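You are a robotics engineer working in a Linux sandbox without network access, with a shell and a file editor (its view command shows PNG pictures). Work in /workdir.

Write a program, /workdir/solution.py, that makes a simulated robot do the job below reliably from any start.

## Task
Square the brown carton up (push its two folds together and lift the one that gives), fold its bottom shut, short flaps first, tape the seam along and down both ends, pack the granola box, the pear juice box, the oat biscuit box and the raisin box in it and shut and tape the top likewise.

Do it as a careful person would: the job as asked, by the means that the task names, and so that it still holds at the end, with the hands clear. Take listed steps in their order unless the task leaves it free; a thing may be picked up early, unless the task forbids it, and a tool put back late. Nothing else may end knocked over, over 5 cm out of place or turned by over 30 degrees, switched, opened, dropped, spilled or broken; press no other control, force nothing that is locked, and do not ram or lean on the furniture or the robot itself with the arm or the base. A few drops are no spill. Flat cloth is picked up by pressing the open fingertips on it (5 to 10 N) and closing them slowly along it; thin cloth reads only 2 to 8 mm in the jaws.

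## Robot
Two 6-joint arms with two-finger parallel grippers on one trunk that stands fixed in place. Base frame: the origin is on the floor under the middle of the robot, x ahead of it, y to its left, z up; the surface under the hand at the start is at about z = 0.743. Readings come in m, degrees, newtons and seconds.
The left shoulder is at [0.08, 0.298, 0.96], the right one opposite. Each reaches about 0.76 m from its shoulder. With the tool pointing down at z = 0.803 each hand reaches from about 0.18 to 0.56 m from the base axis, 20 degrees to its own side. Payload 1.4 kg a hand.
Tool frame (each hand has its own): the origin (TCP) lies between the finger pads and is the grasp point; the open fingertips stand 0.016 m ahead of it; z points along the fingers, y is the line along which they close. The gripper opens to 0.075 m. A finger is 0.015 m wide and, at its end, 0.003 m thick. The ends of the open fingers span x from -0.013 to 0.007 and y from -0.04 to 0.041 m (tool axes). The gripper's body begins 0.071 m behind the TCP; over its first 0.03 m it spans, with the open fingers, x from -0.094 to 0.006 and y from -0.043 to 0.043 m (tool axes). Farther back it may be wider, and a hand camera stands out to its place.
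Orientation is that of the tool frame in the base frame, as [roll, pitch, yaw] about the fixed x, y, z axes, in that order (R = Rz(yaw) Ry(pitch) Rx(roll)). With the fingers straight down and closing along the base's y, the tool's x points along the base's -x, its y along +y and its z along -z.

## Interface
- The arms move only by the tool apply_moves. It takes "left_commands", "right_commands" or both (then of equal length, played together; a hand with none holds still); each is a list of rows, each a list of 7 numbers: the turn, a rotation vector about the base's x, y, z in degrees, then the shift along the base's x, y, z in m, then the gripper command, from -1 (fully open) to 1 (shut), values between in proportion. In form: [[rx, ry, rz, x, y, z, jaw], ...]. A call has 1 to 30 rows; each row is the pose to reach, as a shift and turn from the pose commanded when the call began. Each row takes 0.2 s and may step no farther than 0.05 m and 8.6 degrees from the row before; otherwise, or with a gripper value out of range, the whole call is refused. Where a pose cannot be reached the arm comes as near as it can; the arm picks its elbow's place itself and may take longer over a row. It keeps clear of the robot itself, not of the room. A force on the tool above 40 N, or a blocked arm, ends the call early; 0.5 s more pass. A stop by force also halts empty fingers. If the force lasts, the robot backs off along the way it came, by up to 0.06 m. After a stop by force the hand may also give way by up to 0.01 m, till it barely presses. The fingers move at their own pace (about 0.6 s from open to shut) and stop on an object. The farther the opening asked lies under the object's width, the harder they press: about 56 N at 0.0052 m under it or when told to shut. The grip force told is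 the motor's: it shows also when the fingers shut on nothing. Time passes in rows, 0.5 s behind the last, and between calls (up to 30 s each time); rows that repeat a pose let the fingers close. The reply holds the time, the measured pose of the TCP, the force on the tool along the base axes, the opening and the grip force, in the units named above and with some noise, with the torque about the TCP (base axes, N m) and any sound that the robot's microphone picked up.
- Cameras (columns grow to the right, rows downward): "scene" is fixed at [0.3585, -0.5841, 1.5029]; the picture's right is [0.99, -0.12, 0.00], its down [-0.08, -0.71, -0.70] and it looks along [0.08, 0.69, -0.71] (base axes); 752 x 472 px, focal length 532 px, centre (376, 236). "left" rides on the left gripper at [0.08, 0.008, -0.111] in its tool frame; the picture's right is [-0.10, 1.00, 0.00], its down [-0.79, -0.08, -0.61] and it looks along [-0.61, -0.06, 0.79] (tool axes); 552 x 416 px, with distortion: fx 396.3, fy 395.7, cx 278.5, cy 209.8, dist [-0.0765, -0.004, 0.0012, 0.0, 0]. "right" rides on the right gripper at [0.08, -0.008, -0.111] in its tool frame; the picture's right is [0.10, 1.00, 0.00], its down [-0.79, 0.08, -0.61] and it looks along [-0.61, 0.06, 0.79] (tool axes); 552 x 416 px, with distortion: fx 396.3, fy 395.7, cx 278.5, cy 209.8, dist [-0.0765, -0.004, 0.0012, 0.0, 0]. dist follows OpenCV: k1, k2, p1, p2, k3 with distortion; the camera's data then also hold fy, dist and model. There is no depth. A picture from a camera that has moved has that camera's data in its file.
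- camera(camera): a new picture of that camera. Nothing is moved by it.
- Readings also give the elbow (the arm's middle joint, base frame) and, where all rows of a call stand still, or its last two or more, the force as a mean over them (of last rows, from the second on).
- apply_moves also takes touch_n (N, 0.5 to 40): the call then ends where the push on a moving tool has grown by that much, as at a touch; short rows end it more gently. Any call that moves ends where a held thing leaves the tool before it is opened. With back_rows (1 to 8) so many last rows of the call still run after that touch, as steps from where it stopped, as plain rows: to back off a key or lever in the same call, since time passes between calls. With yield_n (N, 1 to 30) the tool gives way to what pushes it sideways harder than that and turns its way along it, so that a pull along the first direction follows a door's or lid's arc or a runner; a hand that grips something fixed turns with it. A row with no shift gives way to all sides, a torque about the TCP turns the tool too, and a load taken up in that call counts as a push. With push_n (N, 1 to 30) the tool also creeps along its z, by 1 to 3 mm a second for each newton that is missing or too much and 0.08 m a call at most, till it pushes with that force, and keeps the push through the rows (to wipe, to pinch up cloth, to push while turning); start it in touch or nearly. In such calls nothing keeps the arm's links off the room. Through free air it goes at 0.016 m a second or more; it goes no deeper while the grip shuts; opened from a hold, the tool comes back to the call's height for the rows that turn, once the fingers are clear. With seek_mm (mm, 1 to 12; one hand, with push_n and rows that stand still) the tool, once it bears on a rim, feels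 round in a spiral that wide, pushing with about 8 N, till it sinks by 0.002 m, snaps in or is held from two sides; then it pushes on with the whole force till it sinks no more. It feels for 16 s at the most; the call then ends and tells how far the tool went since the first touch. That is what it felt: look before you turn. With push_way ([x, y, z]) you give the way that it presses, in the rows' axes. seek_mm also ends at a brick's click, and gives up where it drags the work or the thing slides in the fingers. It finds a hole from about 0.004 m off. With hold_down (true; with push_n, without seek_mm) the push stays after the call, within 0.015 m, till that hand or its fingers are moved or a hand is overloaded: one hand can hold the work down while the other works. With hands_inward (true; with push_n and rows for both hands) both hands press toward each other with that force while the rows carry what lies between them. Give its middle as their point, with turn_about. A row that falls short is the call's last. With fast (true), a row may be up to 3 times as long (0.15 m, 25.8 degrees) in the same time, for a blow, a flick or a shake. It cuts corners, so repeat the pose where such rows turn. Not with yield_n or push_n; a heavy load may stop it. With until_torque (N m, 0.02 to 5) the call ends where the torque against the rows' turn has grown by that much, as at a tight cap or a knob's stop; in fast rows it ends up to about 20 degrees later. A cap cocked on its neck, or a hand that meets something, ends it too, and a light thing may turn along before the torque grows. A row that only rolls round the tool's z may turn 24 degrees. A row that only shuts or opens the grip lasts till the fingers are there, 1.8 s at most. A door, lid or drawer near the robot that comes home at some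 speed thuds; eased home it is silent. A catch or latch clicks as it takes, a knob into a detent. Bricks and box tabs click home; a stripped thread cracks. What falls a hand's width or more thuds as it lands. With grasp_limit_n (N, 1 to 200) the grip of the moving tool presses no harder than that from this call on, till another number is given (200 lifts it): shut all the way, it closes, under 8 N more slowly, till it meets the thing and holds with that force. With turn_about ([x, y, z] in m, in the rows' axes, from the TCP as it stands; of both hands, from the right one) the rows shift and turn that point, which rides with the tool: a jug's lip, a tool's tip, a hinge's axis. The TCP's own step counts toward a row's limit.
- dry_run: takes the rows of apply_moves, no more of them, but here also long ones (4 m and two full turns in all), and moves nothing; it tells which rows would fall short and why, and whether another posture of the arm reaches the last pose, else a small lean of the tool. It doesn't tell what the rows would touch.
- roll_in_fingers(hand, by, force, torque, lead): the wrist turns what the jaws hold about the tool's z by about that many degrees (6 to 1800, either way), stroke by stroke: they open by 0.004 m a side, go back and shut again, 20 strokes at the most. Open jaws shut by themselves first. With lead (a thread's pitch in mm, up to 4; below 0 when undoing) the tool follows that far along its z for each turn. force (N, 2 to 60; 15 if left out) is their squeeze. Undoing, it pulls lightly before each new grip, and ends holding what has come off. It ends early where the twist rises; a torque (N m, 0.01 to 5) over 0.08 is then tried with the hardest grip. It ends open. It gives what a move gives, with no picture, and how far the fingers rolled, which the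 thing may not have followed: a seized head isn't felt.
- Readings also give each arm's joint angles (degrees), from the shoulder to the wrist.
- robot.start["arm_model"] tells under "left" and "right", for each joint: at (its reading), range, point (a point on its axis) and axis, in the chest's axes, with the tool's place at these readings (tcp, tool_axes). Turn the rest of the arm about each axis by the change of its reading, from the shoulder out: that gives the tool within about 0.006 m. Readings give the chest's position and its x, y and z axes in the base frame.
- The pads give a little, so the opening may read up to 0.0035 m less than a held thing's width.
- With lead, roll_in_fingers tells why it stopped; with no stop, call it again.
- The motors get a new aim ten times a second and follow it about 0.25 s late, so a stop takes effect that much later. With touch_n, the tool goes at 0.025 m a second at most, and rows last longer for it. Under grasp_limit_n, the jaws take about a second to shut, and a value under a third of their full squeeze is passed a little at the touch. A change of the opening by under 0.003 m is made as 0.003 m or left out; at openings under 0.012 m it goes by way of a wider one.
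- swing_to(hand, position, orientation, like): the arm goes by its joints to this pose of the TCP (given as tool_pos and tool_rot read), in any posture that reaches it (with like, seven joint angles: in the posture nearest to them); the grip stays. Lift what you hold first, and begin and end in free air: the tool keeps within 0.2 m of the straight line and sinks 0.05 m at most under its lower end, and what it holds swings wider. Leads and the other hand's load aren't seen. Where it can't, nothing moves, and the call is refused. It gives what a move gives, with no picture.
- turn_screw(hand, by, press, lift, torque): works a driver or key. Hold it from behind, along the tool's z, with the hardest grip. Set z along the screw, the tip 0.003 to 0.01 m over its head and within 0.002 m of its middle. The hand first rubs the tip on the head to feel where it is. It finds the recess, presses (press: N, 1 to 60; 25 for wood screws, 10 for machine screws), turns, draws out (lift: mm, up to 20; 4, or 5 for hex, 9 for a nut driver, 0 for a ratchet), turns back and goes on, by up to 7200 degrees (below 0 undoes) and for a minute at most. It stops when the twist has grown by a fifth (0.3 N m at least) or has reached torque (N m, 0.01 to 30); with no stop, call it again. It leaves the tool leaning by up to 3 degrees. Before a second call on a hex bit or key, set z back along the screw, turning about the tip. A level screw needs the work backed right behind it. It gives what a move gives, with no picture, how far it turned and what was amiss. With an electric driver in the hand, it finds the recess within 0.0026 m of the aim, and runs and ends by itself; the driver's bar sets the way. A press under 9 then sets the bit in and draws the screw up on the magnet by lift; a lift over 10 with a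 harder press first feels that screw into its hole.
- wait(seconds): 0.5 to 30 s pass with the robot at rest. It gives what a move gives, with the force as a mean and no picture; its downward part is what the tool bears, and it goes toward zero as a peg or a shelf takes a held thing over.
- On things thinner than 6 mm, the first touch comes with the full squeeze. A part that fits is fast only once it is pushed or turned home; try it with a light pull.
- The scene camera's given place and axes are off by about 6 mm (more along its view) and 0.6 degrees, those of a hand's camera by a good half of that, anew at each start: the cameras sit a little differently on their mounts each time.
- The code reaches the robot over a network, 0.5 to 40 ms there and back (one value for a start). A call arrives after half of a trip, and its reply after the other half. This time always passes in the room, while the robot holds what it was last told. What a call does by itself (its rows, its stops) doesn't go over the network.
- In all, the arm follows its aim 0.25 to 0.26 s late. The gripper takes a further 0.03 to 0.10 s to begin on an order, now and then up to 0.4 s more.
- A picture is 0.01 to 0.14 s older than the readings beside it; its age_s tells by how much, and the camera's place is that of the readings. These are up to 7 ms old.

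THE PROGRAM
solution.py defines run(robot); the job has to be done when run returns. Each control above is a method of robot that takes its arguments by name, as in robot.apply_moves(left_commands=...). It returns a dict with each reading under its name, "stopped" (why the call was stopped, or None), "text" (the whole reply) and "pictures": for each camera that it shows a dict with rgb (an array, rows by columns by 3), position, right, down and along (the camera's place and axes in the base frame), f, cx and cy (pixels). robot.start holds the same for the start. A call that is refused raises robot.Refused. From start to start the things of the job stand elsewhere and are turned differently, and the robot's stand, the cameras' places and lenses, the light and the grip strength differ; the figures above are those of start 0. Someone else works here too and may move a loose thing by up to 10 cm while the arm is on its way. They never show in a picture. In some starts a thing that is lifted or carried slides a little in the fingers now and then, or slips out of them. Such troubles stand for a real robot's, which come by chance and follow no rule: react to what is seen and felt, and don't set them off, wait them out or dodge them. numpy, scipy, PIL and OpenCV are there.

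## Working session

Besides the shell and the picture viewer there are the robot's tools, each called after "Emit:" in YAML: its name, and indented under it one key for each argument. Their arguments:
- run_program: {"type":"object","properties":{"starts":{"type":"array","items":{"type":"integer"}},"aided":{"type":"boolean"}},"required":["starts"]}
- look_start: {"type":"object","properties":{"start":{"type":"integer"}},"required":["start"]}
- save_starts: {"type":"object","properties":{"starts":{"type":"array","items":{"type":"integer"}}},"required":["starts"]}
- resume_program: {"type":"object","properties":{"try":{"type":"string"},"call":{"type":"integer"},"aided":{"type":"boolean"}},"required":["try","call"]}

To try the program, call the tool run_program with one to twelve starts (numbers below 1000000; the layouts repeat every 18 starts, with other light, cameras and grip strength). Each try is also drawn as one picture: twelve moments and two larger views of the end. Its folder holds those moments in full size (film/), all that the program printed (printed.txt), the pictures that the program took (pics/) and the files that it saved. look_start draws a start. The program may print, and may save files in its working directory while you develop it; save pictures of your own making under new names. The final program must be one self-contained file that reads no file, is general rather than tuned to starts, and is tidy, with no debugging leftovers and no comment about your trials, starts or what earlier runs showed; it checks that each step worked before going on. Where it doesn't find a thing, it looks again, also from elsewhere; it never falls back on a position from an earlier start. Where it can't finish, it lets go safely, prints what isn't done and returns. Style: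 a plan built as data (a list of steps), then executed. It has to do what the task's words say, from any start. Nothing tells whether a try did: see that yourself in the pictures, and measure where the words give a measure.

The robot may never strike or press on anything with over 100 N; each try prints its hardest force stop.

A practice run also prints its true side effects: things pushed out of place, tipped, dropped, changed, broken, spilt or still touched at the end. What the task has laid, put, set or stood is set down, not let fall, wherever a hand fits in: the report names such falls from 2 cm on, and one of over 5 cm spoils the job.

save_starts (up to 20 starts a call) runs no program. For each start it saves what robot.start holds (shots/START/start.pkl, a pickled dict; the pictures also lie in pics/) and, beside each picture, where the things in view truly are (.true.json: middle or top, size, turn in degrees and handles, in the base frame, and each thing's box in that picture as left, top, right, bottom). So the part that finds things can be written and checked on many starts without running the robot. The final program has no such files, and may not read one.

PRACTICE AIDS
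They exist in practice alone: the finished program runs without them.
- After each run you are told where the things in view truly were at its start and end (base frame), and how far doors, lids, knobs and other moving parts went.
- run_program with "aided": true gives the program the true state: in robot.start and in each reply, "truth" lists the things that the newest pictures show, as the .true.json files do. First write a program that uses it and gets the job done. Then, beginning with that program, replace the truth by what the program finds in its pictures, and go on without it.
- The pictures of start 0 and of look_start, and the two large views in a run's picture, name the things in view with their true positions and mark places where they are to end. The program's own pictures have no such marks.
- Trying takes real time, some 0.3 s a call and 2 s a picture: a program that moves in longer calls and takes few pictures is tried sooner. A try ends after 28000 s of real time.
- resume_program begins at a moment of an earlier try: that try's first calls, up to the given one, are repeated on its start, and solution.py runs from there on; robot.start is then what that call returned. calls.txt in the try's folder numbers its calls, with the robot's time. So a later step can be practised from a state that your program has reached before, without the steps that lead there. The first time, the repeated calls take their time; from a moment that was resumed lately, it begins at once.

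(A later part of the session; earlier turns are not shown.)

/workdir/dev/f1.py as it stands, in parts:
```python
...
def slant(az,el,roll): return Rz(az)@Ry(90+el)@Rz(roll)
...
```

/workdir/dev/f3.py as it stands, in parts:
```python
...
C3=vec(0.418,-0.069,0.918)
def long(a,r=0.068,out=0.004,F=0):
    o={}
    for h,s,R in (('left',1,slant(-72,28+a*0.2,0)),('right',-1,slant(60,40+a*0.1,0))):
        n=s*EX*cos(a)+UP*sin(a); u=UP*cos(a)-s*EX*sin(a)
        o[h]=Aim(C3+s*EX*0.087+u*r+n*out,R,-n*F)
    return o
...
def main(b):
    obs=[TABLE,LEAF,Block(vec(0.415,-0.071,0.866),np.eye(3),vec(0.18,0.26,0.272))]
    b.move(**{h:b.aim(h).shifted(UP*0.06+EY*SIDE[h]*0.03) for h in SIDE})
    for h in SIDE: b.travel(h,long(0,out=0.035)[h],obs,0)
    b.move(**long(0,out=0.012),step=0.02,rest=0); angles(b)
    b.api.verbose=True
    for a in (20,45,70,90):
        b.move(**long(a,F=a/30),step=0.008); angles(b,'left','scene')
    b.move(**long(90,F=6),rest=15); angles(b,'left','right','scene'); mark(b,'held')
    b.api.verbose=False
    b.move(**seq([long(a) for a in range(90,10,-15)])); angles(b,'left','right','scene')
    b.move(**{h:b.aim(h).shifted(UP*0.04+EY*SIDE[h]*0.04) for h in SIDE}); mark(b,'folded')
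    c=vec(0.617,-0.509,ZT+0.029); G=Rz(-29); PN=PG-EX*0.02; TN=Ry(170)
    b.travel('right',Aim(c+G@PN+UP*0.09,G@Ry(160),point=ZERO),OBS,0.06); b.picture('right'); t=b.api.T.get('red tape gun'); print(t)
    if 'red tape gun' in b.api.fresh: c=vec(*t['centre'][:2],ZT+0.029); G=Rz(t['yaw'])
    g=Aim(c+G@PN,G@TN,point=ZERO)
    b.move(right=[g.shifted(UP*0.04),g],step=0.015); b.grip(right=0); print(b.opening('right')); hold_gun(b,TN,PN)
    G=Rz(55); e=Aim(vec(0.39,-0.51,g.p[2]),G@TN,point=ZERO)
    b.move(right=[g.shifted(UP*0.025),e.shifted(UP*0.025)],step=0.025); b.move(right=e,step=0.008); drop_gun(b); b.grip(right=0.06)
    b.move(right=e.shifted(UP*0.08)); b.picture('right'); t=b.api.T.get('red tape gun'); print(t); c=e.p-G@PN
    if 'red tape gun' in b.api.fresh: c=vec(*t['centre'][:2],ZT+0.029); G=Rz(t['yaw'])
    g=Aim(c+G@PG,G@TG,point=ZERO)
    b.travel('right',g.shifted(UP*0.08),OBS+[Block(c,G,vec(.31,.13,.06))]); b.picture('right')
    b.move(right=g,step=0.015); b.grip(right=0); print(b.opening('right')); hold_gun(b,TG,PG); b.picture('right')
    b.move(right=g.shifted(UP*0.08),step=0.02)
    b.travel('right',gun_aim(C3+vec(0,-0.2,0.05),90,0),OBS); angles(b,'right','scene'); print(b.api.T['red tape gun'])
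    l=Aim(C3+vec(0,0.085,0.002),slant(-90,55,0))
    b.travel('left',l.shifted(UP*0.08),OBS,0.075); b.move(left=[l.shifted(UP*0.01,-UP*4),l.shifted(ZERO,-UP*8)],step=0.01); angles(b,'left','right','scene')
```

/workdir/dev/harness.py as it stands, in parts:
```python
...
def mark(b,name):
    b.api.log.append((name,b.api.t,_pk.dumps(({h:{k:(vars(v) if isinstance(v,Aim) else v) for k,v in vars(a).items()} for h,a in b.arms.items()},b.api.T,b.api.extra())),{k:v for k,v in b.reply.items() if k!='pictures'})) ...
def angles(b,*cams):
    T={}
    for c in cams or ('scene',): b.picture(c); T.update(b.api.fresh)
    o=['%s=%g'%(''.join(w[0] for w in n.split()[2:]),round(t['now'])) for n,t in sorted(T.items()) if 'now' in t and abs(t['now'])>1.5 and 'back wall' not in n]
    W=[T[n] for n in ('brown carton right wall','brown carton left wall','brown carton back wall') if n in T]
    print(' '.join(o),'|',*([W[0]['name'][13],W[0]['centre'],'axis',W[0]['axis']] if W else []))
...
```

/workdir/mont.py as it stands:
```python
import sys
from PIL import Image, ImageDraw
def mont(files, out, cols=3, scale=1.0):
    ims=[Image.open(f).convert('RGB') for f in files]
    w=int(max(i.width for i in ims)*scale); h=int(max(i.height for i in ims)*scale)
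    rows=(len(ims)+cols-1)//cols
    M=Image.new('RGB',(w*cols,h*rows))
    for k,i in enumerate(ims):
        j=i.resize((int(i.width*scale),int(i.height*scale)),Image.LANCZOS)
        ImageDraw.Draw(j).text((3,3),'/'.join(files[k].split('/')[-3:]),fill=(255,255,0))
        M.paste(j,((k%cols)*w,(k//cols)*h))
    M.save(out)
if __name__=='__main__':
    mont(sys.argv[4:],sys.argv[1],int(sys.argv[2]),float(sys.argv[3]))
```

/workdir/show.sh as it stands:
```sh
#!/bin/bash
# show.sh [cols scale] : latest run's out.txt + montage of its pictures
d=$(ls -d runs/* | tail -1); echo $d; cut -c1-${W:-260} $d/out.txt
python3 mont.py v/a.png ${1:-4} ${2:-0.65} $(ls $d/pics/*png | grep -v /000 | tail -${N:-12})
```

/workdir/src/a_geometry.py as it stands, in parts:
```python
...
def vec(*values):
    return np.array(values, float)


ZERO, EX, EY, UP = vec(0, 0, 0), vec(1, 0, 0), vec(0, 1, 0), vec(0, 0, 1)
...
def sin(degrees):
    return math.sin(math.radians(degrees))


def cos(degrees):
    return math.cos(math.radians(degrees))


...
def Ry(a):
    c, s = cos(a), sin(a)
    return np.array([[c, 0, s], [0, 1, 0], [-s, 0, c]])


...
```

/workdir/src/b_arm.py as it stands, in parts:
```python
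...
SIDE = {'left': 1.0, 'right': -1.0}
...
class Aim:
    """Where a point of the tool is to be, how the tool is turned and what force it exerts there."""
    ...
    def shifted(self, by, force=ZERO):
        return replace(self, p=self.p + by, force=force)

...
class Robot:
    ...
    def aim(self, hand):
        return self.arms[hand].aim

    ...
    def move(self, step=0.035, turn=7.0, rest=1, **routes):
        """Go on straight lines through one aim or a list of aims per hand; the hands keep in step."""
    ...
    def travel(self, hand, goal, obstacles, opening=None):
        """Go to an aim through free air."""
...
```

Emit:
resume_program:
  try: "runs/027_start14"
  call: 94
  aided: true

```text
start 14: the program ran to its end; ended at 211 s after 49 calls; force stops 0; side effects: bp carton left bottom is still touched; bp gun is still touched; picture: runs/028_start14/film.png
truly, at the start (base frame, m): brown carton middle [0.406, -0.132, 0.732], turned -104.0 degrees; granola box middle [0.365, 0.134, 0.749], turned 25.0 degrees; brown carton inside top [0.362, -0.121, 0.819], turned -104.0 degrees; pear juice box middle [0.308, 0.313, 0.749], turned 147.0 degrees; oat biscuit box middle [0.606, 0.206, 0.746], turned 83.0 degrees; raisin box middle [0.521, 0.278, 0.743], turned 93.0 degrees; brown carton left bottom flap middle [0.327, -0.076, 0.739], turned to 0.0 degrees (shut 90.0, open 0.0); brown carton front bottom flap middle [0.315, -0.109, 0.732], turned to 0.0 degrees (shut 90.0, open 0.0); brown carton left wall middle [0.414, -0.098, 0.739], turned to 2.0 degrees (shut 90.0, open 0.0); brown carton back bottom flap middle [0.272, -0.274, 0.742], turned to 0.0 degrees (shut 90.0, open 0.0); brown carton right bottom flap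 middle [0.267, -0.309, 0.735], turned to -0.0 degrees (shut 90.0, open 0.0); brown carton back wall middle [0.363, -0.297, 0.742], turned to 178.0 degrees (shut 90.0, open 0.0); brown carton left top flap middle [0.502, -0.121, 0.739], turned to 0.0 degrees (shut 90.0, open 0.0); brown carton front top flap middle [0.497, -0.156, 0.732], turned to 0.0 degrees (shut 90.0, open 0.0); brown carton right wall middle [0.355, -0.331, 0.735], turned to 2.0 degrees (shut 90.0, open 0.0); brown carton back top flap middle [0.454, -0.32, 0.742], turned to 0.0 degrees (shut 90.0, open 0.0)
truly, at the end (base frame, m): brown carton middle [0.369, -0.039, 0.867], turned -65.0 degrees; granola box middle [0.365, 0.135, 0.749], turned 24.0 degrees; brown carton inside top [0.447, -0.002, 0.912], turned -65.0 degrees; pear juice box middle [0.308, 0.313, 0.749], turned 147.0 degrees; brown carton left bottom flap middle [0.412, 0.071, 0.892], turned to 119.9 degrees (shut 90.0, open 0.0); brown carton left wall middle [0.398, 0.106, 0.867], turned to 87.7 degrees (shut 90.0, open 0.0); red tape gun middle [0.416, -0.318, 1.107], turned 90.0 degrees; brown carton front bottom flap middle [0.368, -0.039, 0.961], turned to -1.4 degrees (shut 90.0, open 0.0); brown carton back wall middle [0.529, 0.029, 0.867], turned to 92.3 degrees (shut 90.0, open 0.0); brown carton back bottom flap middle [0.53, 0.029, 0.961], turned to -0.9 degrees (shut 90.0, open 0.0); brown carton right bottom flap middle [0.484, -0.076, 0.91], turned to 95.8 degrees (shut 90.0, open 0.0); brown carton front top flap middle [0.369, -0.038, 0.773], turned to 0.9 degrees (shut 90.0, open 0.0); brown carton back top flap middle [0.528, 0.028, 0.773], turned to 1.3 degrees (shut 90.0, open 0.0); brown carton right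 wall middle [0.5, -0.116, 0.867], turned to 87.7 degrees (shut 90.0, open 0.0); brown carton right top flap middle [0.5, -0.116, 0.777], turned to 0.0 degrees (shut 90.0, open 0.0); leaflet middle [0.734, -0.142, 0.863], turned -84.0 degrees
truly, parts that move: brown carton left bottom flap turns from 90 (shut) to 0 (open) degrees: 0 at the start, 0 to 159.2 on the way, 119.9 at the end; brown carton front bottom flap turns from 90 (shut) to 0 (open) degrees: 0 at the start, -1.5 to 2.1 on the way, -1.4 at the end; brown carton left wall turns from 90 (shut) to 0 (open) degrees: 2 at the start, 2 to 87.8 on the way, 87.7 at the end; brown carton back bottom flap turns from 90 (shut) to 0 (open) degrees: 0 at the start, -1.7 to 0 on the way, -0.9 at the end; brown carton right bottom flap turns from 90 (shut) to 0 (open) degrees: -0 at the start, -0 to 158.8 on the way, 95.8 at the end; brown carton back wall turns from 90 (shut) to 0 (open) degrees: 178 at the start, 92.2 to 178 on the way, 92.3 at the end; brown carton left top flap turns from 90 (shut) to 0 (open) degrees: 0 at the start, 0 to 0 on the way, 0 at the end; brown carton front top flap turns from 90 (shut) to 0 (open) degrees: 0 at the start, -1.4 to 0.9 on the way, 0.9 at the end
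```

```bash
cd /workdir && N=12 W=190 ./show.sh 4 0.55
```

```text
runs/028_start14
btf=2 lbf=96 lw=88 rbf=96 rw=88 | r [0.455, -0.189, 0.867] axis [0.0, 0.0, 1.0]
  t=161.1 l [ 0.482 -0.069  0.973] err [ -4.  -0. -10.] lag [-0.1 -0.6 -0.3  0.4  0.1 -0.1] F [6.4, -2.3, 1.0] op 0.0
  t=161.1 r [ 0.354 -0.069  0.981] err [ 4. -0. -2.] lag [-0.1 -0.5 -0.2  0.5 -0.   0. ] F [-4.2, -1.4, -3.0] op 0.0
btf=2 lbf=96 lw=88 rbf=96 rw=88 | r [0.455, -0.189, 0.867] axis [0.0, 0.0, 1.0]
  t=162.7 l [ 0.452 -0.067  0.95 ] err [ -8.   2. -19.] lag [-0.2 -0.8 -0.6  1.  -0.2 -0. ] F [5.9, -2.2, 0.9] op 0.0
  t=162.7 r [ 0.379 -0.071  0.965] err [ 2. -2. -4.] lag [ 0.  -0.1 -0.3  0.4  0.5 -0. ] F [-4.7, -0.5, -1.0] op 0.0
btf=2 lbf=96 lw=88 rbf=96 rw=88 | r [0.473, -0.189, 0.867] axis [0.0, 0.0, 1.0]
  t=164.3 l [ 0.438 -0.061  0.93 ] err [ -4.   8. -15.] lag [-0.5 -0.1  0.3  0.8  0.3 -0.1] F [1.0, 1.4, 2.0] op 0.0
  t=164.3 r [ 0.39  -0.074  0.937] err [-4. -5. -8.] lag [-0.   0.4 -0.3  0.   0.3 -0.2] F [-4.6, -2.5, -0.9] op 0.0
lbf=96 lw=88 rbf=96 rw=88 | r [0.522, -0.155, 0.867] axis [0.0, 0.0, 1.0]
  t=165.7 l [ 0.443 -0.051  0.913] err [ 6. 18. -9.] lag [-1.4  1.   0.3  0.6  0.8 -0.2] F [-2.6, 7.4, 1.1] op 0.0
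  t=165.7 r [ 0.391 -0.075  0.918] err [-8. -6. -4.] lag [0.1 1.4 0.2 0.2 0.4 0.2] F [-3.8, -3.3, 7.4] op 0.0
fbf=2 lbf=96 rbf=96 rw=88 | r [0.54, -0.137, 0.867] axis [0.0, 0.0, 1.0]
  t=169.5 l [ 0.443 -0.05   0.912] err [  6.  19. -10.] lag [-1.4  1.7  1.6  2.   0.3 -0.5] F [-2.3, 7.7, 4.6] op 0.0
  t=169.5 r [ 0.391 -0.075  0.917] err [-8. -6. -5.] lag [0.1 2.  0.9 2.2 1.  0.2] F [-4.6, -3.4, 10.2] op 0.0
fbf=2 lbf=96 rbf=96 rw=88 | r [0.54, -0.137, 0.867] axis [0.0, 0.0, 1.0]
== mark held 169.5
lbf=96 rbf=96 rw=88 | r [0.54, -0.137, 0.867] axis [0.0, 0.0, 1.0]
== mark folded 173.0
{'name': 'red tape gun', 'centre': [0.619, -0.508, 0.76], 'size': [0.307, 0.125, 0.058], 'yaw': -28.0, 'tilt': 0, 'foot_top_z': [0.731, 0.789], 'handles': [[0.528, -0.479, 0.76]]}
0.0217
{'name': 'red tape gun', 'centre': [0.425, -0.426, 0.76], 'size': [0.307, 0.125, 0.058], 'yaw': 53.0, 'tilt': 0, 'foot_top_z': [0.731, 0.789], 'handles': [[0.383, -0.511, 0.76]]}
0.022
lbf=96 rbf=96 rw=88 | r [0.54, -0.137, 0.867] axis [0.0, 0.0, 1.0]
{'name': 'red tape gun', 'centre': [0.416, -0.317, 1.107], 'size': [0.307, 0.125, 0.058], 'yaw': 90.0, 'tilt': 90, 'foot_top_z': [0.951, 1.264], 'handles': [[0.416, -0.305, 1.201]]}
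lbf=120 lw=88 rbf=96 rw=88 | r [0.501, -0.116, 0.867] axis [0.0, 0.0, 1.0]
== mark end 210.9
```

View /workdir/v/a.png

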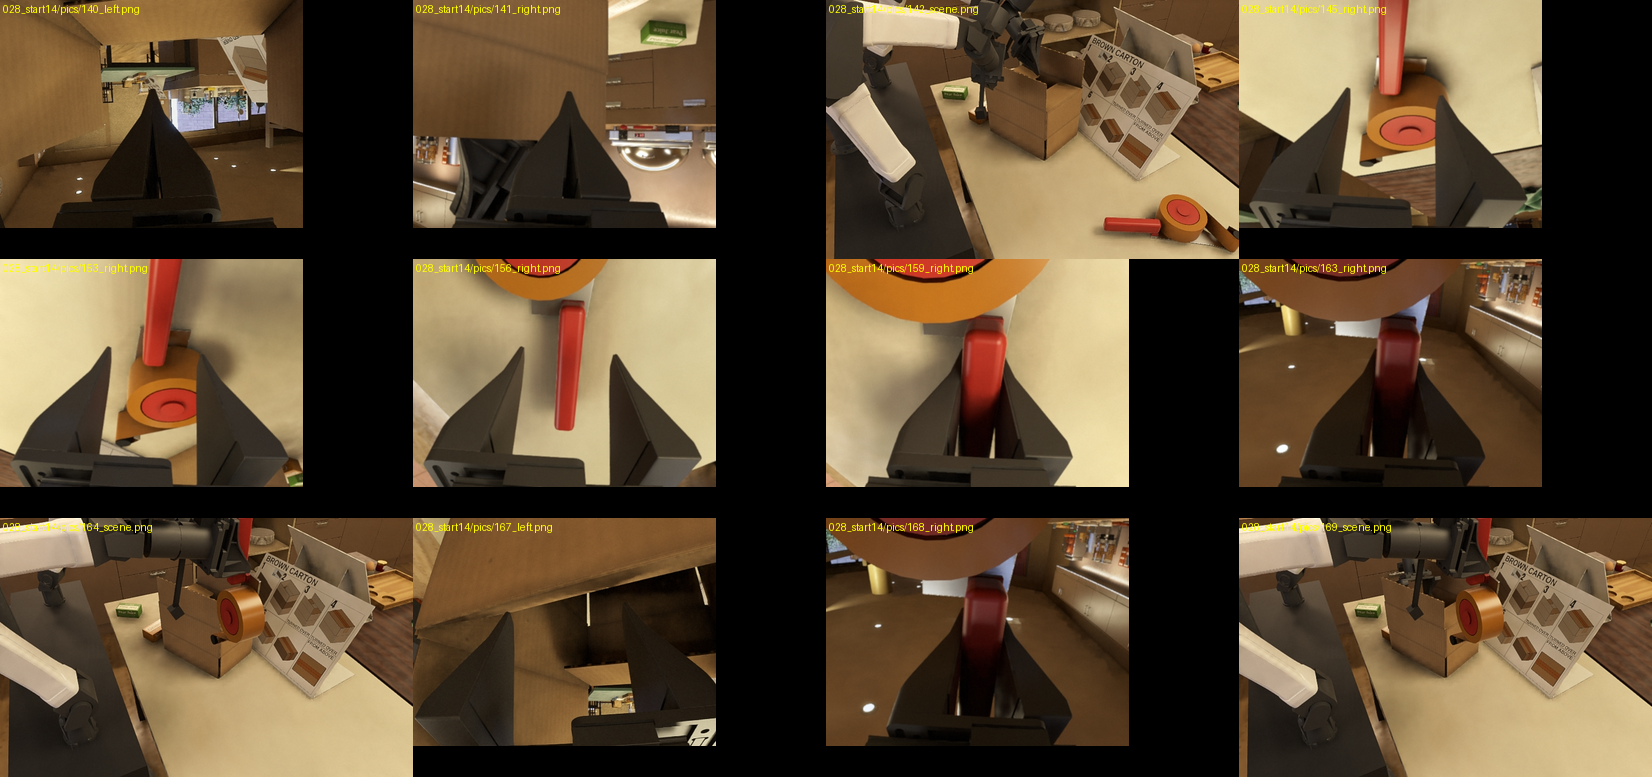

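```bash
cd /workdir && python3 - <<'E'
s=open('dev/f3.py').read()
s=s.replace("""shifted(UP*0.06+EY*SIDE[h]*0.03) for h in SIDE})
    for h in SIDE: b.travel(h,long(0,out=0.035)[h],obs,0)
""","""shifted(UP*0.08+EY*SIDE[h]*0.03) for h in SIDE})
    for h in SIDE: b.travel(h,replace(long(0,out=0.03)[h].shifted(UP*0.05),R=slant(-60*SIDE[h],22)),obs,0)
    b.move(**long(0,out=0.03),step=0.02,rest=0)
""")
open('dev/f3.py','w').write(s)
E
python3 mk.py f1,f3 027 end
```

```text
runs/027_start14 ['94']
Traceback (most recent call last):
  File "/workdir/solution.py", line 416, in run
    try: main(b)
         ~~~~^^^
  File "/workdir/solution.py", line 482, in main
    for h in SIDE: b.travel(h,replace(long(0,out=0.03)[h].shifted(UP*0.05),R=slant(-60*SIDE[h],22)),obs,0)
                                                                             ~~~~~^^^^^^^^^^^^^^^^
TypeError: slant() missing 1 required positional argument: 'roll'

== mark end 151.3
```

Emit:
resume_program:
  try: "runs/027_start14"
  call: 94
  aided: true

```text
start 14: the program ran to its end; ended at 153 s after 1 calls; force stops 0; side effects: none; picture: runs/029_start14/film.png
truly, at the start (base frame, m): brown carton middle [0.406, -0.132, 0.732], turned -104.0 degrees; granola box middle [0.365, 0.134, 0.749], turned 25.0 degrees; brown carton inside top [0.362, -0.121, 0.819], turned -104.0 degrees; pear juice box middle [0.308, 0.313, 0.749], turned 147.0 degrees; oat biscuit box middle [0.606, 0.206, 0.746], turned 83.0 degrees; raisin box middle [0.521, 0.278, 0.743], turned 93.0 degrees; brown carton left bottom flap middle [0.327, -0.076, 0.739], turned to 0.0 degrees (shut 90.0, open 0.0); brown carton front bottom flap middle [0.315, -0.109, 0.732], turned to 0.0 degrees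 (shut 90.0, open 0.0); brown carton left wall middle [0.414, -0.098, 0.739], turned to 2.0 degrees (shut 90.0, open 0.0); brown carton back bottom flap middle [0.272, -0.274, 0.742], turned to 0.0 degrees (shut 90.0, open 0.0); brown carton right bottom flap middle [0.267, -0.309, 0.735], turned to -0.0 degrees (shut 90.0, open 0.0); brown carton back wall middle [0.363, -0.297, 0.742], turned to 178.0 degrees (shut 90.0, open 0.0); brown carton left top flap middle [0.502, -0.121, 0.739], turned to 0.0 degrees (shut 90.0, open 0.0); brown carton front top flap middle [0.497, -0.156, 0.732], turned to 0.0 degrees (shut 90.0, open 0.0); brown carton right wall middle [0.355, -0.331, 0.735], turned to 2.0 degrees (shut 90.0, open 0.0); brown carton back top flap middle [0.454, -0.32, 0.742], turned to 0.0 degrees (shut 90.0, open 0.0)
truly, at the end (base frame, m): brown carton middle [0.331, -0.068, 0.867], turned -89.0 degrees; granola box middle [0.365, 0.135, 0.749], turned 24.0 degrees; brown carton inside top [0.418, -0.066, 0.912], turned -89.0 degrees; pear juice box middle [0.308, 0.313, 0.749], turned 147.0 degrees; brown carton right bottom flap middle [0.421, -0.148, 0.909], turned to 96.2 degrees (shut 90.0, open 0.0); brown carton left bottom flap middle [0.415, 0.01, 0.909], turned to 96.6 degrees (shut 90.0, open 0.0); brown carton front bottom flap middle [0.33, -0.068, 0.961], turned to -1.5 degrees (shut 90.0, open 0.0); brown carton back bottom flap middle [0.506, -0.071, 0.961], turned to -1.5 degrees (shut 90.0, open 0.0); brown carton right wall middle [0.421, -0.191, 0.867], turned to 87.8 degrees (shut 90.0, open 0.0); brown carton left wall middle [0.416, 0.053, 0.867], turned to 87.8 degrees (shut 90.0, open 0.0); brown carton back wall middle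 [0.505, -0.071, 0.867], turned to 92.2 degrees (shut 90.0, open 0.0); brown carton right top flap middle [0.421, -0.191, 0.777], turned to 0.0 degrees (shut 90.0, open 0.0); brown carton left top flap middle [0.416, 0.053, 0.777], turned to 0.0 degrees (shut 90.0, open 0.0); brown carton front top flap middle [0.331, -0.068, 0.773], turned to -0.2 degrees (shut 90.0, open 0.0); brown carton back top flap middle [0.504, -0.071, 0.773], turned to 2.0 degrees (shut 90.0, open 0.0); leaflet middle [0.734, -0.142, 0.863], turned -84.0 degrees
truly, parts that move: brown carton left bottom flap turns from 90 (shut) to 0 (open) degrees: 0 at the start, 0 to 96.6 on the way, 96.6 at the end; brown carton front bottom flap turns from 90 (shut) to 0 (open) degrees: 0 at the start, -1.5 to 0 on the way, -1.5 at the end; brown carton left wall turns from 90 (shut) to 0 (open) degrees: 2 at the start, 2 to 87.8 on the way, 87.8 at the end; brown carton back bottom flap turns from 90 (shut) to 0 (open) degrees: 0 at the start, -1.5 to 0 on the way, -1.5 at the end; brown carton right bottom flap turns from 90 (shut) to 0 (open) degrees: -0 at the start, -0 to 96.2 on the way, 96.2 at the end; brown carton back wall turns from 90 (shut) to 0 (open) degrees: 178 at the start, 92.2 to 178 on the way, 92.2 at the end; brown carton left top flap turns from 90 (shut) to 0 (open) degrees: 0 at the start, 0 to 0 on the way, 0 at the end; brown carton front top flap turns from 90 (shut) to 0 (open) degrees: 0 at the start, -0.2 to 0 on the way, -0.2 at the end
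```

```bash
cd /workdir && N=0 W=190 ./show.sh 4 0.55 2>/dev/null; d=$(ls -d runs/* | tail -1); python3 mont.py v/a.png 4 0.55 $(ls $d/pics/*scene.png | tail -6) $(ls $d/pics/*left.png | tail -2)
```

```text
runs/029_start14
Traceback (most recent call last):
  File "solution.py", line 416, in run
    try: main(b)
         ~~~~^^^
  File "solution.py", line 482, in main
    for h in SIDE: b.travel(h,replace(long(0,out=0.03)[h].shifted(UP*0.05),R=slant(-60*SIDE[h],22)),obs,0)
                                                                             ~~~~~^^^^^^^^^^^^^^^^
TypeError: slant() missing 1 required positional argument: 'roll'

== mark end 152.7ls: cannot access 'runs/029_start14/pics/*scene.png': No such file or directory
ls: cannot access 'runs/029_start14/pics/*left.png': No such file or directory
Traceback (most recent call last):
  File "/workdir/mont.py", line 14, in <module>
    mont(sys.argv[4:],sys.argv[1],int(sys.argv[2]),float(sys.argv[3]))
    ~~~~^^^^^^^^^^^^^^^^^^^^^^^^^^^^^^^^^^^^^^^^^^^^^^^^^^^^^^^^^^^^^^
  File "/workdir/mont.py", line 5, in mont
    w=int(max(i.width for i in ims)*scale); h=int(max(i.height for i in ims)*scale)
          ~~~^^^^^^^^^^^^^^^^^^^^^^
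ValueError: max() iterable argument is empty
```

View /workdir/v/a.png

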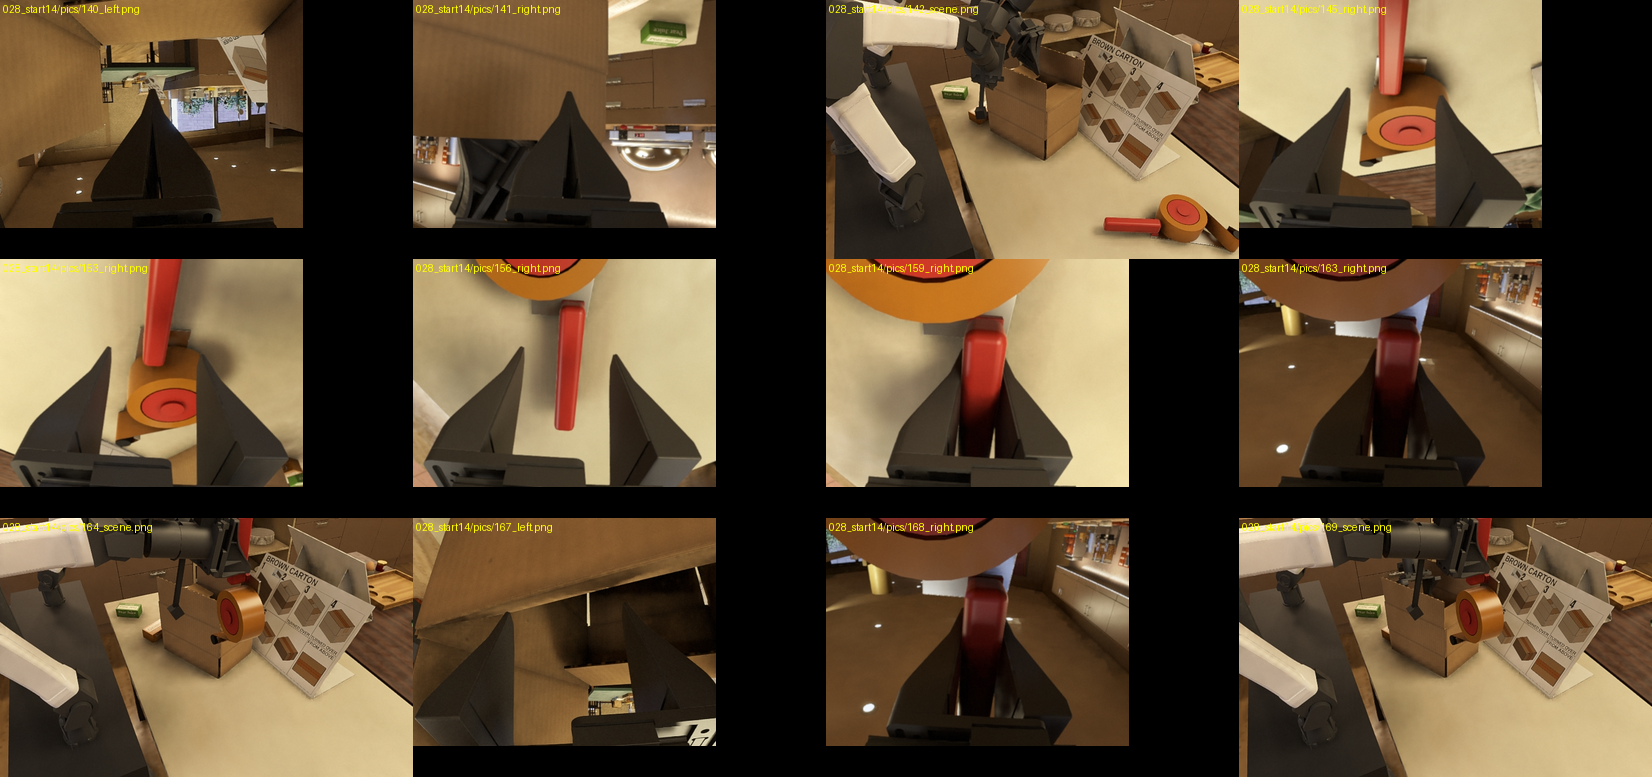

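```bash
cd /workdir && sed -i 's/slant(-60\*SIDE\[h\],22)/slant(-60*SIDE[h],22 if h=="left" else 45,0)/' dev/f3.py && python3 mk.py f1,f3 027 end
```

```text
runs/027_start14 ['94']
kinematics ok
```

Emit:
resume_program:
  try: "runs/027_start14"
  call: 94
  aided: true

```text
start 14: the program ran to its end; ended at 211 s after 50 calls; force stops 0; side effects: bp carton front bottom is still touched; bp gun is still touched; bp carton back bottom is still touched; picture: runs/030_start14/film.png
truly, at the start (base frame, m): brown carton middle [0.406, -0.132, 0.732], turned -104.0 degrees; granola box middle [0.365, 0.134, 0.749], turned 25.0 degrees; brown carton inside top [0.362, -0.121, 0.819], turned -104.0 degrees; pear juice box middle [0.308, 0.313, 0.749], turned 147.0 degrees; oat biscuit box middle [0.606, 0.206, 0.746], turned 83.0 degrees; raisin box middle [0.521, 0.278, 0.743], turned 93.0 degrees; brown carton left bottom flap middle [0.327, -0.076, 0.739], turned to 0.0 degrees (shut 90.0, open 0.0); brown carton front bottom flap middle [0.315, -0.109, 0.732], turned to 0.0 degrees (shut 90.0, open 0.0); brown carton left wall middle [0.414, -0.098, 0.739], turned to 2.0 degrees (shut 90.0, open 0.0); brown carton back bottom flap middle [0.272, -0.274, 0.742], turned to 0.0 degrees (shut 90.0, open 0.0); brown carton right bottom flap middle [0.267, -0.309, 0.735], turned to -0.0 degrees (shut 90.0, open 0.0); brown carton back wall middle [0.363, -0.297, 0.742], turned to 178.0 degrees (shut 90.0, open 0.0); brown carton left top flap middle [0.502, -0.121, 0.739], turned to 0.0 degrees (shut 90.0, open 0.0); brown carton front top flap middle [0.497, -0.156, 0.732], turned to 0.0 degrees (shut 90.0, open 0.0); brown carton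 right wall middle [0.355, -0.331, 0.735], turned to 2.0 degrees (shut 90.0, open 0.0); brown carton back top flap middle [0.454, -0.32, 0.742], turned to 0.0 degrees (shut 90.0, open 0.0)
truly, at the end (base frame, m): brown carton middle [0.418, -0.056, 0.867], turned -58.0 degrees; granola box middle [0.365, 0.135, 0.749], turned 24.0 degrees; brown carton inside top [0.492, -0.01, 0.911], turned -58.0 degrees; pear juice box middle [0.308, 0.313, 0.749], turned 147.0 degrees; brown carton left bottom flap middle [0.45, 0.054, 0.908], turned to 96.4 degrees (shut 90.0, open 0.0); red tape gun middle [0.41, -0.317, 1.102], turned 113.0 degrees; brown carton left wall middle [0.429, 0.091, 0.867], turned to 87.7 degrees (shut 90.0, open 0.0); brown carton front bottom flap middle [0.409, -0.061, 0.96], turned to -14.0 degrees (shut 90.0, open 0.0); brown carton back bottom flap middle [0.539, 0.012, 0.941], turned to 56.1 degrees (shut 90.0, open 0.0); brown carton right bottom flap middle [0.536, -0.079, 0.909], turned to 96.1 degrees (shut 90.0, open 0.0); brown carton back wall middle [0.569, 0.03, 0.866], turned to 92.3 degrees (shut 90.0, open 0.0); brown carton front top flap middle [0.417, -0.057, 0.773], turned to -1.1 degrees (shut 90.0, open 0.0); brown carton right wall middle [0.558, -0.116, 0.867], turned to 87.7 degrees (shut 90.0, open 0.0); brown carton right top flap middle [0.557, -0.117, 0.777], turned to 0.0 degrees (shut 90.0, open 0.0); leaflet middle [0.734, -0.142, 0.863], turned -84.0 degrees
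truly, parts that move: brown carton left bottom flap turns from 90 (shut) to 0 (open) degrees: 0 at the start, 0 to 96.6 on the way, 96.4 at the end; brown carton front bottom flap turns from 90 (shut) to 0 (open) degrees: 0 at the start, -14 to 20.4 on the way, -14 at the end; brown carton left wall turns from 90 (shut) to 0 (open) degrees: 2 at the start, 2 to 87.9 on the way, 87.7 at the end; brown carton back bottom flap turns from 90 (shut) to 0 (open) degrees: 0 at the start, -1.5 to 70 on the way, 56.1 at the end; brown carton right bottom flap turns from 90 (shut) to 0 (open) degrees: -0 at the start, -0 to 96.2 on the way, 96.1 at the end; brown carton back wall turns from 90 (shut) to 0 (open) degrees: 178 at the start, 92.1 to 178 on the way, 92.3 at the end; brown carton left top flap turns from 90 (shut) to 0 (open) degrees: 0 at the start, 0 to 0 on the way, 0 at the end; brown carton front top flap turns from 90 (shut) to 0 (open) degrees: 0 at the start, -4.4 to 0.2 on the way, -1.1 at the end
```

```bash
cd /workdir && N=0 W=190 ./show.sh 4 0.55 2>/dev/null; d=$(ls -d runs/* | tail -1); python3 mont.py v/a.png 4 0.55 $(ls $d/pics/*scene.png | tail -6) $(ls $d/pics/*left.png | tail -2)
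```

```text
runs/030_start14
lbf=96 lw=88 rbf=96 rw=88 | r [0.415, -0.188, 0.867] axis [0.0, 0.0, 1.0]
  t=160.9 l [ 0.508 -0.066  0.993] err [22.  3. 10.] lag [-1.3 -0.4  0.7  4.7  1.6 -1.2] F [9.3, -2.7, 2.9] op 0.0
  t=160.9 r [ 0.335 -0.067  0.977] err [-16.   2.  -7.] lag [-0.5  0.2 -0.5 -2.7  2.7 -0.8] F [-8.4, -1.1, -1.6] op 0.0
bbf=13 fbf=9 lbf=96 lw=88 rbf=96 rw=88 | r [0.419, -0.185, 0.867] axis [0.0, 0.0, 1.0]
  t=162.5 l [ 0.485 -0.06   0.973] err [25.  9.  4.] lag [-1.8 -0.2  0.8  4.9  2.6 -1.4] F [9.6, -1.7, 1.4] op 0.0
  t=162.5 r [ 0.352 -0.066  0.964] err [-24.   3.  -5.] lag [-0.7  0.8 -0.2 -4.3  4.5 -1. ] F [-10.3, -1.5, 0.9] op 0.0
bbf=39 btf=2 fbf=12 ftf=-2 lbf=96 lw=88 rbf=96 rw=88 | r [0.444, -0.181, 0.867] axis [0.0, 0.0, 1.0]
  t=164.1 l [ 0.485 -0.061  0.964] err [43.  8. 19.] lag [-2.2  0.6  2.   7.9  4.1 -1.9] F [7.8, 1.4, 5.3] op 0.0
  t=164.1 r [ 0.359 -0.063  0.943] err [-34.   6.  -2.] lag [-1.1  1.6  0.3 -5.2  5.6 -1.5] F [-12.0, -0.9, 6.1] op 0.0
bbf=48 btf=7 fbf=18 ftf=-4 lbf=96 lw=88 rbf=96 rw=88 | r [0.452, -0.18, 0.867] axis [0.0, 0.0, 1.0]
  t=165.5 l [ 0.481 -0.063  0.95 ] err [44.  6. 28.] lag [-1.9  1.7  2.4  7.6  3.3 -2. ] F [-0.8, 4.6, 4.9] op 0.0
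  t=165.5 r [ 0.362 -0.062  0.923] err [-37.   7.   1.] lag [-1.   2.6  0.  -3.6  6.1 -1. ] F [-7.0, -2.0, 9.3] op 0.0
bbf=70 btf=14 fbf=20 ftf=-3 lbf=96 lw=88 rbf=96 rw=88 | r [0.464, -0.179, 0.866] axis [0.01, 0.0, 1.0]
  t=169.3 l [ 0.449 -0.06   0.914] err [12.  9. -8.] lag [-0.7  0.8  2.9  3.5  1.1 -0.5] F [2.5, 1.7, 4.1] op 0.0
  t=169.3 r [ 0.379 -0.072  0.905] err [-20.  -3. -17.] lag [-0.7  1.   0.3  1.3  2.2  0.7] F [-3.6, -1.3, 6.1] op 0.0
bbf=39 btf=4 fbf=6 lbf=96 lw=88 rbf=96 rw=88 | r [0.547, -0.121, 0.867] axis [0.0, 0.0, 1.0]
== mark held 169.3
bbf=37 fbf=5 lbf=96 rbf=96 rw=88 | r [0.546, -0.123, 0.867] axis [0.0, 0.0, 1.0]
== mark folded 172.8
{'name': 'red tape gun', 'centre': [0.619, -0.508, 0.76], 'size': [0.307, 0.125, 0.058], 'yaw': -28.0, 'tilt': 0, 'foot_top_z': [0.731, 0.789], 'handles': [[0.528, -0.479, 0.76]]}
0.0217
{'name': 'red tape gun', 'centre': [0.429, -0.431, 0.76], 'size': [0.307, 0.125, 0.058], 'yaw': 49.0, 'tilt': 0, 'foot_top_z': [0.731, 0.789], 'handles': [[0.381, -0.513, 0.76]]}
0.022
bbf=36 fbf=5 lbf=96 rbf=96 rw=88 | r [0.546, -0.122, 0.867] axis [0.0, 0.0, 1.0]
{'name': 'red tape gun', 'centre': [0.41, -0.317, 1.103], 'size': [0.307, 0.125, 0.058], 'yaw': 111.0, 'tilt': 89, 'foot_top_z': [0.946, 1.26], 'handles': [[0.412, -0.305, 1.197]]}
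bbf=56 fbf=-14 lbf=96 lw=88 rbf=96 rw=88 | r [0.558, -0.116, 0.867] axis [0.01, 0.0, 1.0]
== mark end 210.9
```

```bash
cd /workdir
python3 - <<'E'
s=open('dev/f3.py').read()
i=s.index("    for h in SIDE: b.travel(h,replace"); j=s.index("    c=vec(0.617")
s=s[:i]+"""    b.move(left=b.aim('left').shifted(vec(0,0.15,0.03)))
    for h,s,R,edge,tip in (('right',-1,Ry(178),vec(-0.031,0,-0.003),vec(-0.013,0,0.016)),('left',1,slant(-15,50,0),vec(0.007,0,-0.008),vec(0.007,0,0.016))):
        def at(a,F=1,r=0.085,pt=edge,lean=20):
            return Aim(C3+s*EX*(0.088-r*sin(a))+UP*(r*cos(a)+0.002*sin(a)),R,F*0.33/r/sin(a+lean)*(-s*EX*sin(lean)-UP*cos(lean)),pt)
        b.travel(h,at(0).shifted(s*EX*0.025+UP*0.008),obs,0)
        b.api.verbose=True
        b.move(**{h:at(0,0)},step=0.008); angles(b)
        for a in (0,10,25,42): b.move(**{h:at(a)},step=0.008); angles(b,'left','scene')
        for a in (60,75,90): b.move(**{h:at(a,1,0.06,tip,10)},step=0.008); angles(b,'left','scene')
        b.move(**{h:at(90,1.8,0.06,tip,0)},rest=12); angles(b,'left','scene')
        b.api.verbose=False
        b.move(**{h:[at(60,0.3,0.06,tip,0),at(60,0,0.06,tip).shifted(UP*0.03+s*EX*0.02)]},step=0.015); angles(b,'left','scene')
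        b.move(**{h:b.aim(h).shifted(UP*0.03+EY*SIDE[h]*0.2)})
    mark(b,'folded')
"""+s[j:]
s=s.replace("l.shifted(ZERO,-UP*8)","l.shifted(ZERO,-UP*18)").replace("UP*0.01,-UP*4","UP*0.025,-UP*10")
open('dev/f3.py','w').write(s)
E
python3 mk.py f1,f3 027 end
```

```text
runs/027_start14 ['94']
0.867] axis [0.0, 0.0, 1.0]
  File "/workdir/solution.py", line 416, in run
    try: main(b)
         ~~~~^^^
  File "/workdir/solution.py", line 486, in main
    b.travel(h,at(0).shifted(s*EX*0.025+UP*0.008),obs,0)
    ~~~~~~~~^^^^^^^^^^^^^^^^^^^^^^^^^^^^^^^^^^^^^^^^^^^^
  File "/workdir/solution.py", line 368, in travel
    corners = self.route(hand, arm.solve(goal), obstacles)
                               ~~~~~~~~~^^^^^^
  File "/workdir/solution.py", line 208, in solve
    raise Failed(f'the {self.hand} hand cannot reach {aim.p.round(3)} (joints {q.round()})')
solution.Failed: the left hand cannot reach [ 0.531 -0.069  1.011] (joints [-41.  61.  14.  68. -16. -20.])

== mark end 151.3
```

```bash
cd /workdir && sed -i "s/('left',1,slant(-15,50,0)/('right',1,slant(12,47,0)/; s/        b.move(\*\*{h:b.aim(h).shifted(UP\*0.03+EY\*SIDE\[h\]\*0.2)})/        if s<0: b.move(right=Aim(C3+vec(0.02,0,0.115),slant(12,47,0))); b.move(right=Aim(C3+vec(0.11,0,0.11),slant(12,42,0)))/" dev/f3.py && python3 mk.py f1,f3 027 end
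```

```text
runs/027_start14 ['94']
kinematics ok
```

Emit:
resume_program:
  try: "runs/027_start14"
  call: 94
  aided: true

```text
start 14: the program ran to its end; ended at 234 s after 87 calls; force stops 0; side effects: bp carton left bottom is still touched; bp gun is still touched; bp carton front bottom is still touched; picture: runs/031_start14/film.png
truly, at the start (base frame, m): brown carton middle [0.406, -0.132, 0.732], turned -104.0 degrees; granola box middle [0.365, 0.134, 0.749], turned 25.0 degrees; brown carton inside top [0.362, -0.121, 0.819], turned -104.0 degrees; pear juice box middle [0.308, 0.313, 0.749], turned 147.0 degrees; oat biscuit box middle [0.606, 0.206, 0.746], turned 83.0 degrees; raisin box middle [0.521, 0.278, 0.743], turned 93.0 degrees; brown carton left bottom flap middle [0.327, -0.076, 0.739], turned to 0.0 degrees (shut 90.0, open 0.0); brown carton front bottom flap middle [0.315, -0.109, 0.732], turned to 0.0 degrees (shut 90.0, open 0.0); brown carton left wall middle [0.414, -0.098, 0.739], turned to 2.0 degrees (shut 90.0, open 0.0); brown carton back bottom flap middle [0.272, -0.274, 0.742], turned to 0.0 degrees (shut 90.0, open 0.0); brown carton right bottom flap middle [0.267, -0.309, 0.735], turned to -0.0 degrees (shut 90.0, open 0.0); brown carton back wall middle [0.363, -0.297, 0.742], turned to 178.0 degrees (shut 90.0, open 0.0); brown carton left top flap middle [0.502, -0.121, 0.739], turned to 0.0 degrees (shut 90.0, open 0.0); brown carton front top flap middle [0.497, -0.156, 0.732], turned to 0.0 degrees (shut 90.0, open 0.0); brown carton right wall middle [0.355, -0.331, 0.735], turned to 2.0 degrees (shut 90.0, open 0.0); brown carton back top flap middle [0.454, -0.32, 0.742],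 turned to 0.0 degrees (shut 90.0, open 0.0)
truly, at the end (base frame, m): brown carton middle [0.332, -0.072, 0.867], turned -87.0 degrees; granola box middle [0.365, 0.135, 0.749], turned 24.0 degrees; brown carton inside top [0.418, -0.067, 0.912], turned -87.0 degrees; pear juice box middle [0.308, 0.313, 0.749], turned 147.0 degrees; brown carton left bottom flap middle [0.413, 0.009, 0.907], turned to 98.7 degrees (shut 90.0, open 0.0); brown carton left wall middle [0.412, 0.051, 0.867], turned to 87.7 degrees (shut 90.0, open 0.0); red tape gun middle [0.412, -0.316, 1.105], turned 112.0 degrees; brown carton front bottom flap middle [0.345, -0.071, 0.959], turned to 17.1 degrees (shut 90.0, open 0.0); brown carton left top flap middle [0.412, 0.051, 0.777], turned to 0.0 degrees (shut 90.0, open 0.0); brown carton back bottom flap middle [0.507, -0.069, 0.961], turned to -1.4 degrees (shut 90.0, open 0.0); brown carton back wall middle [0.505, -0.069, 0.867], turned to 92.3 degrees (shut 90.0, open 0.0); brown carton right bottom flap middle [0.424, -0.149, 0.91], turned to 95.7 degrees (shut 90.0, open 0.0); brown carton front top flap middle [0.331, -0.072, 0.773], turned to -1.3 degrees (shut 90.0, open 0.0); brown carton back top flap middle [0.503, -0.069, 0.773], turned to 3.4 degrees (shut 90.0, open 0.0); brown carton right wall middle [0.425, -0.192, 0.867], turned to 87.7 degrees (shut 90.0, open 0.0); brown carton right top flap middle [0.425, -0.192, 0.777], turned to 0.0 degrees (shut 90.0, open 0.0)
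truly, parts that move: brown carton left bottom flap turns from 90 (shut) to 0 (open) degrees: 0 at the start, 0 to 98.7 on the way, 98.7 at the end; brown carton front bottom flap turns from 90 (shut) to 0 (open) degrees: 0 at the start, -1.5 to 43.6 on the way, 17.1 at the end; brown carton left wall turns from 90 (shut) to 0 (open) degrees: 2 at the start, 2 to 88.3 on the way, 87.7 at the end; brown carton back bottom flap turns from 90 (shut) to 0 (open) degrees: 0 at the start, -1.5 to 0 on the way, -1.4 at the end; brown carton right bottom flap turns from 90 (shut) to 0 (open) degrees: -0 at the start, -0 to 96.2 on the way, 95.7 at the end; brown carton back wall turns from 90 (shut) to 0 (open) degrees: 178 at the start, 91.7 to 178 on the way, 92.3 at the end; brown carton left top flap turns from 90 (shut) to 0 (open) degrees: 0 at the start, 0 to 0 on the way, 0 at the end; brown carton front top flap turns from 90 (shut) to 0 (open) degrees: 0 at the start, -3.2 to 7.1 on the way, -1.3 at the end
```

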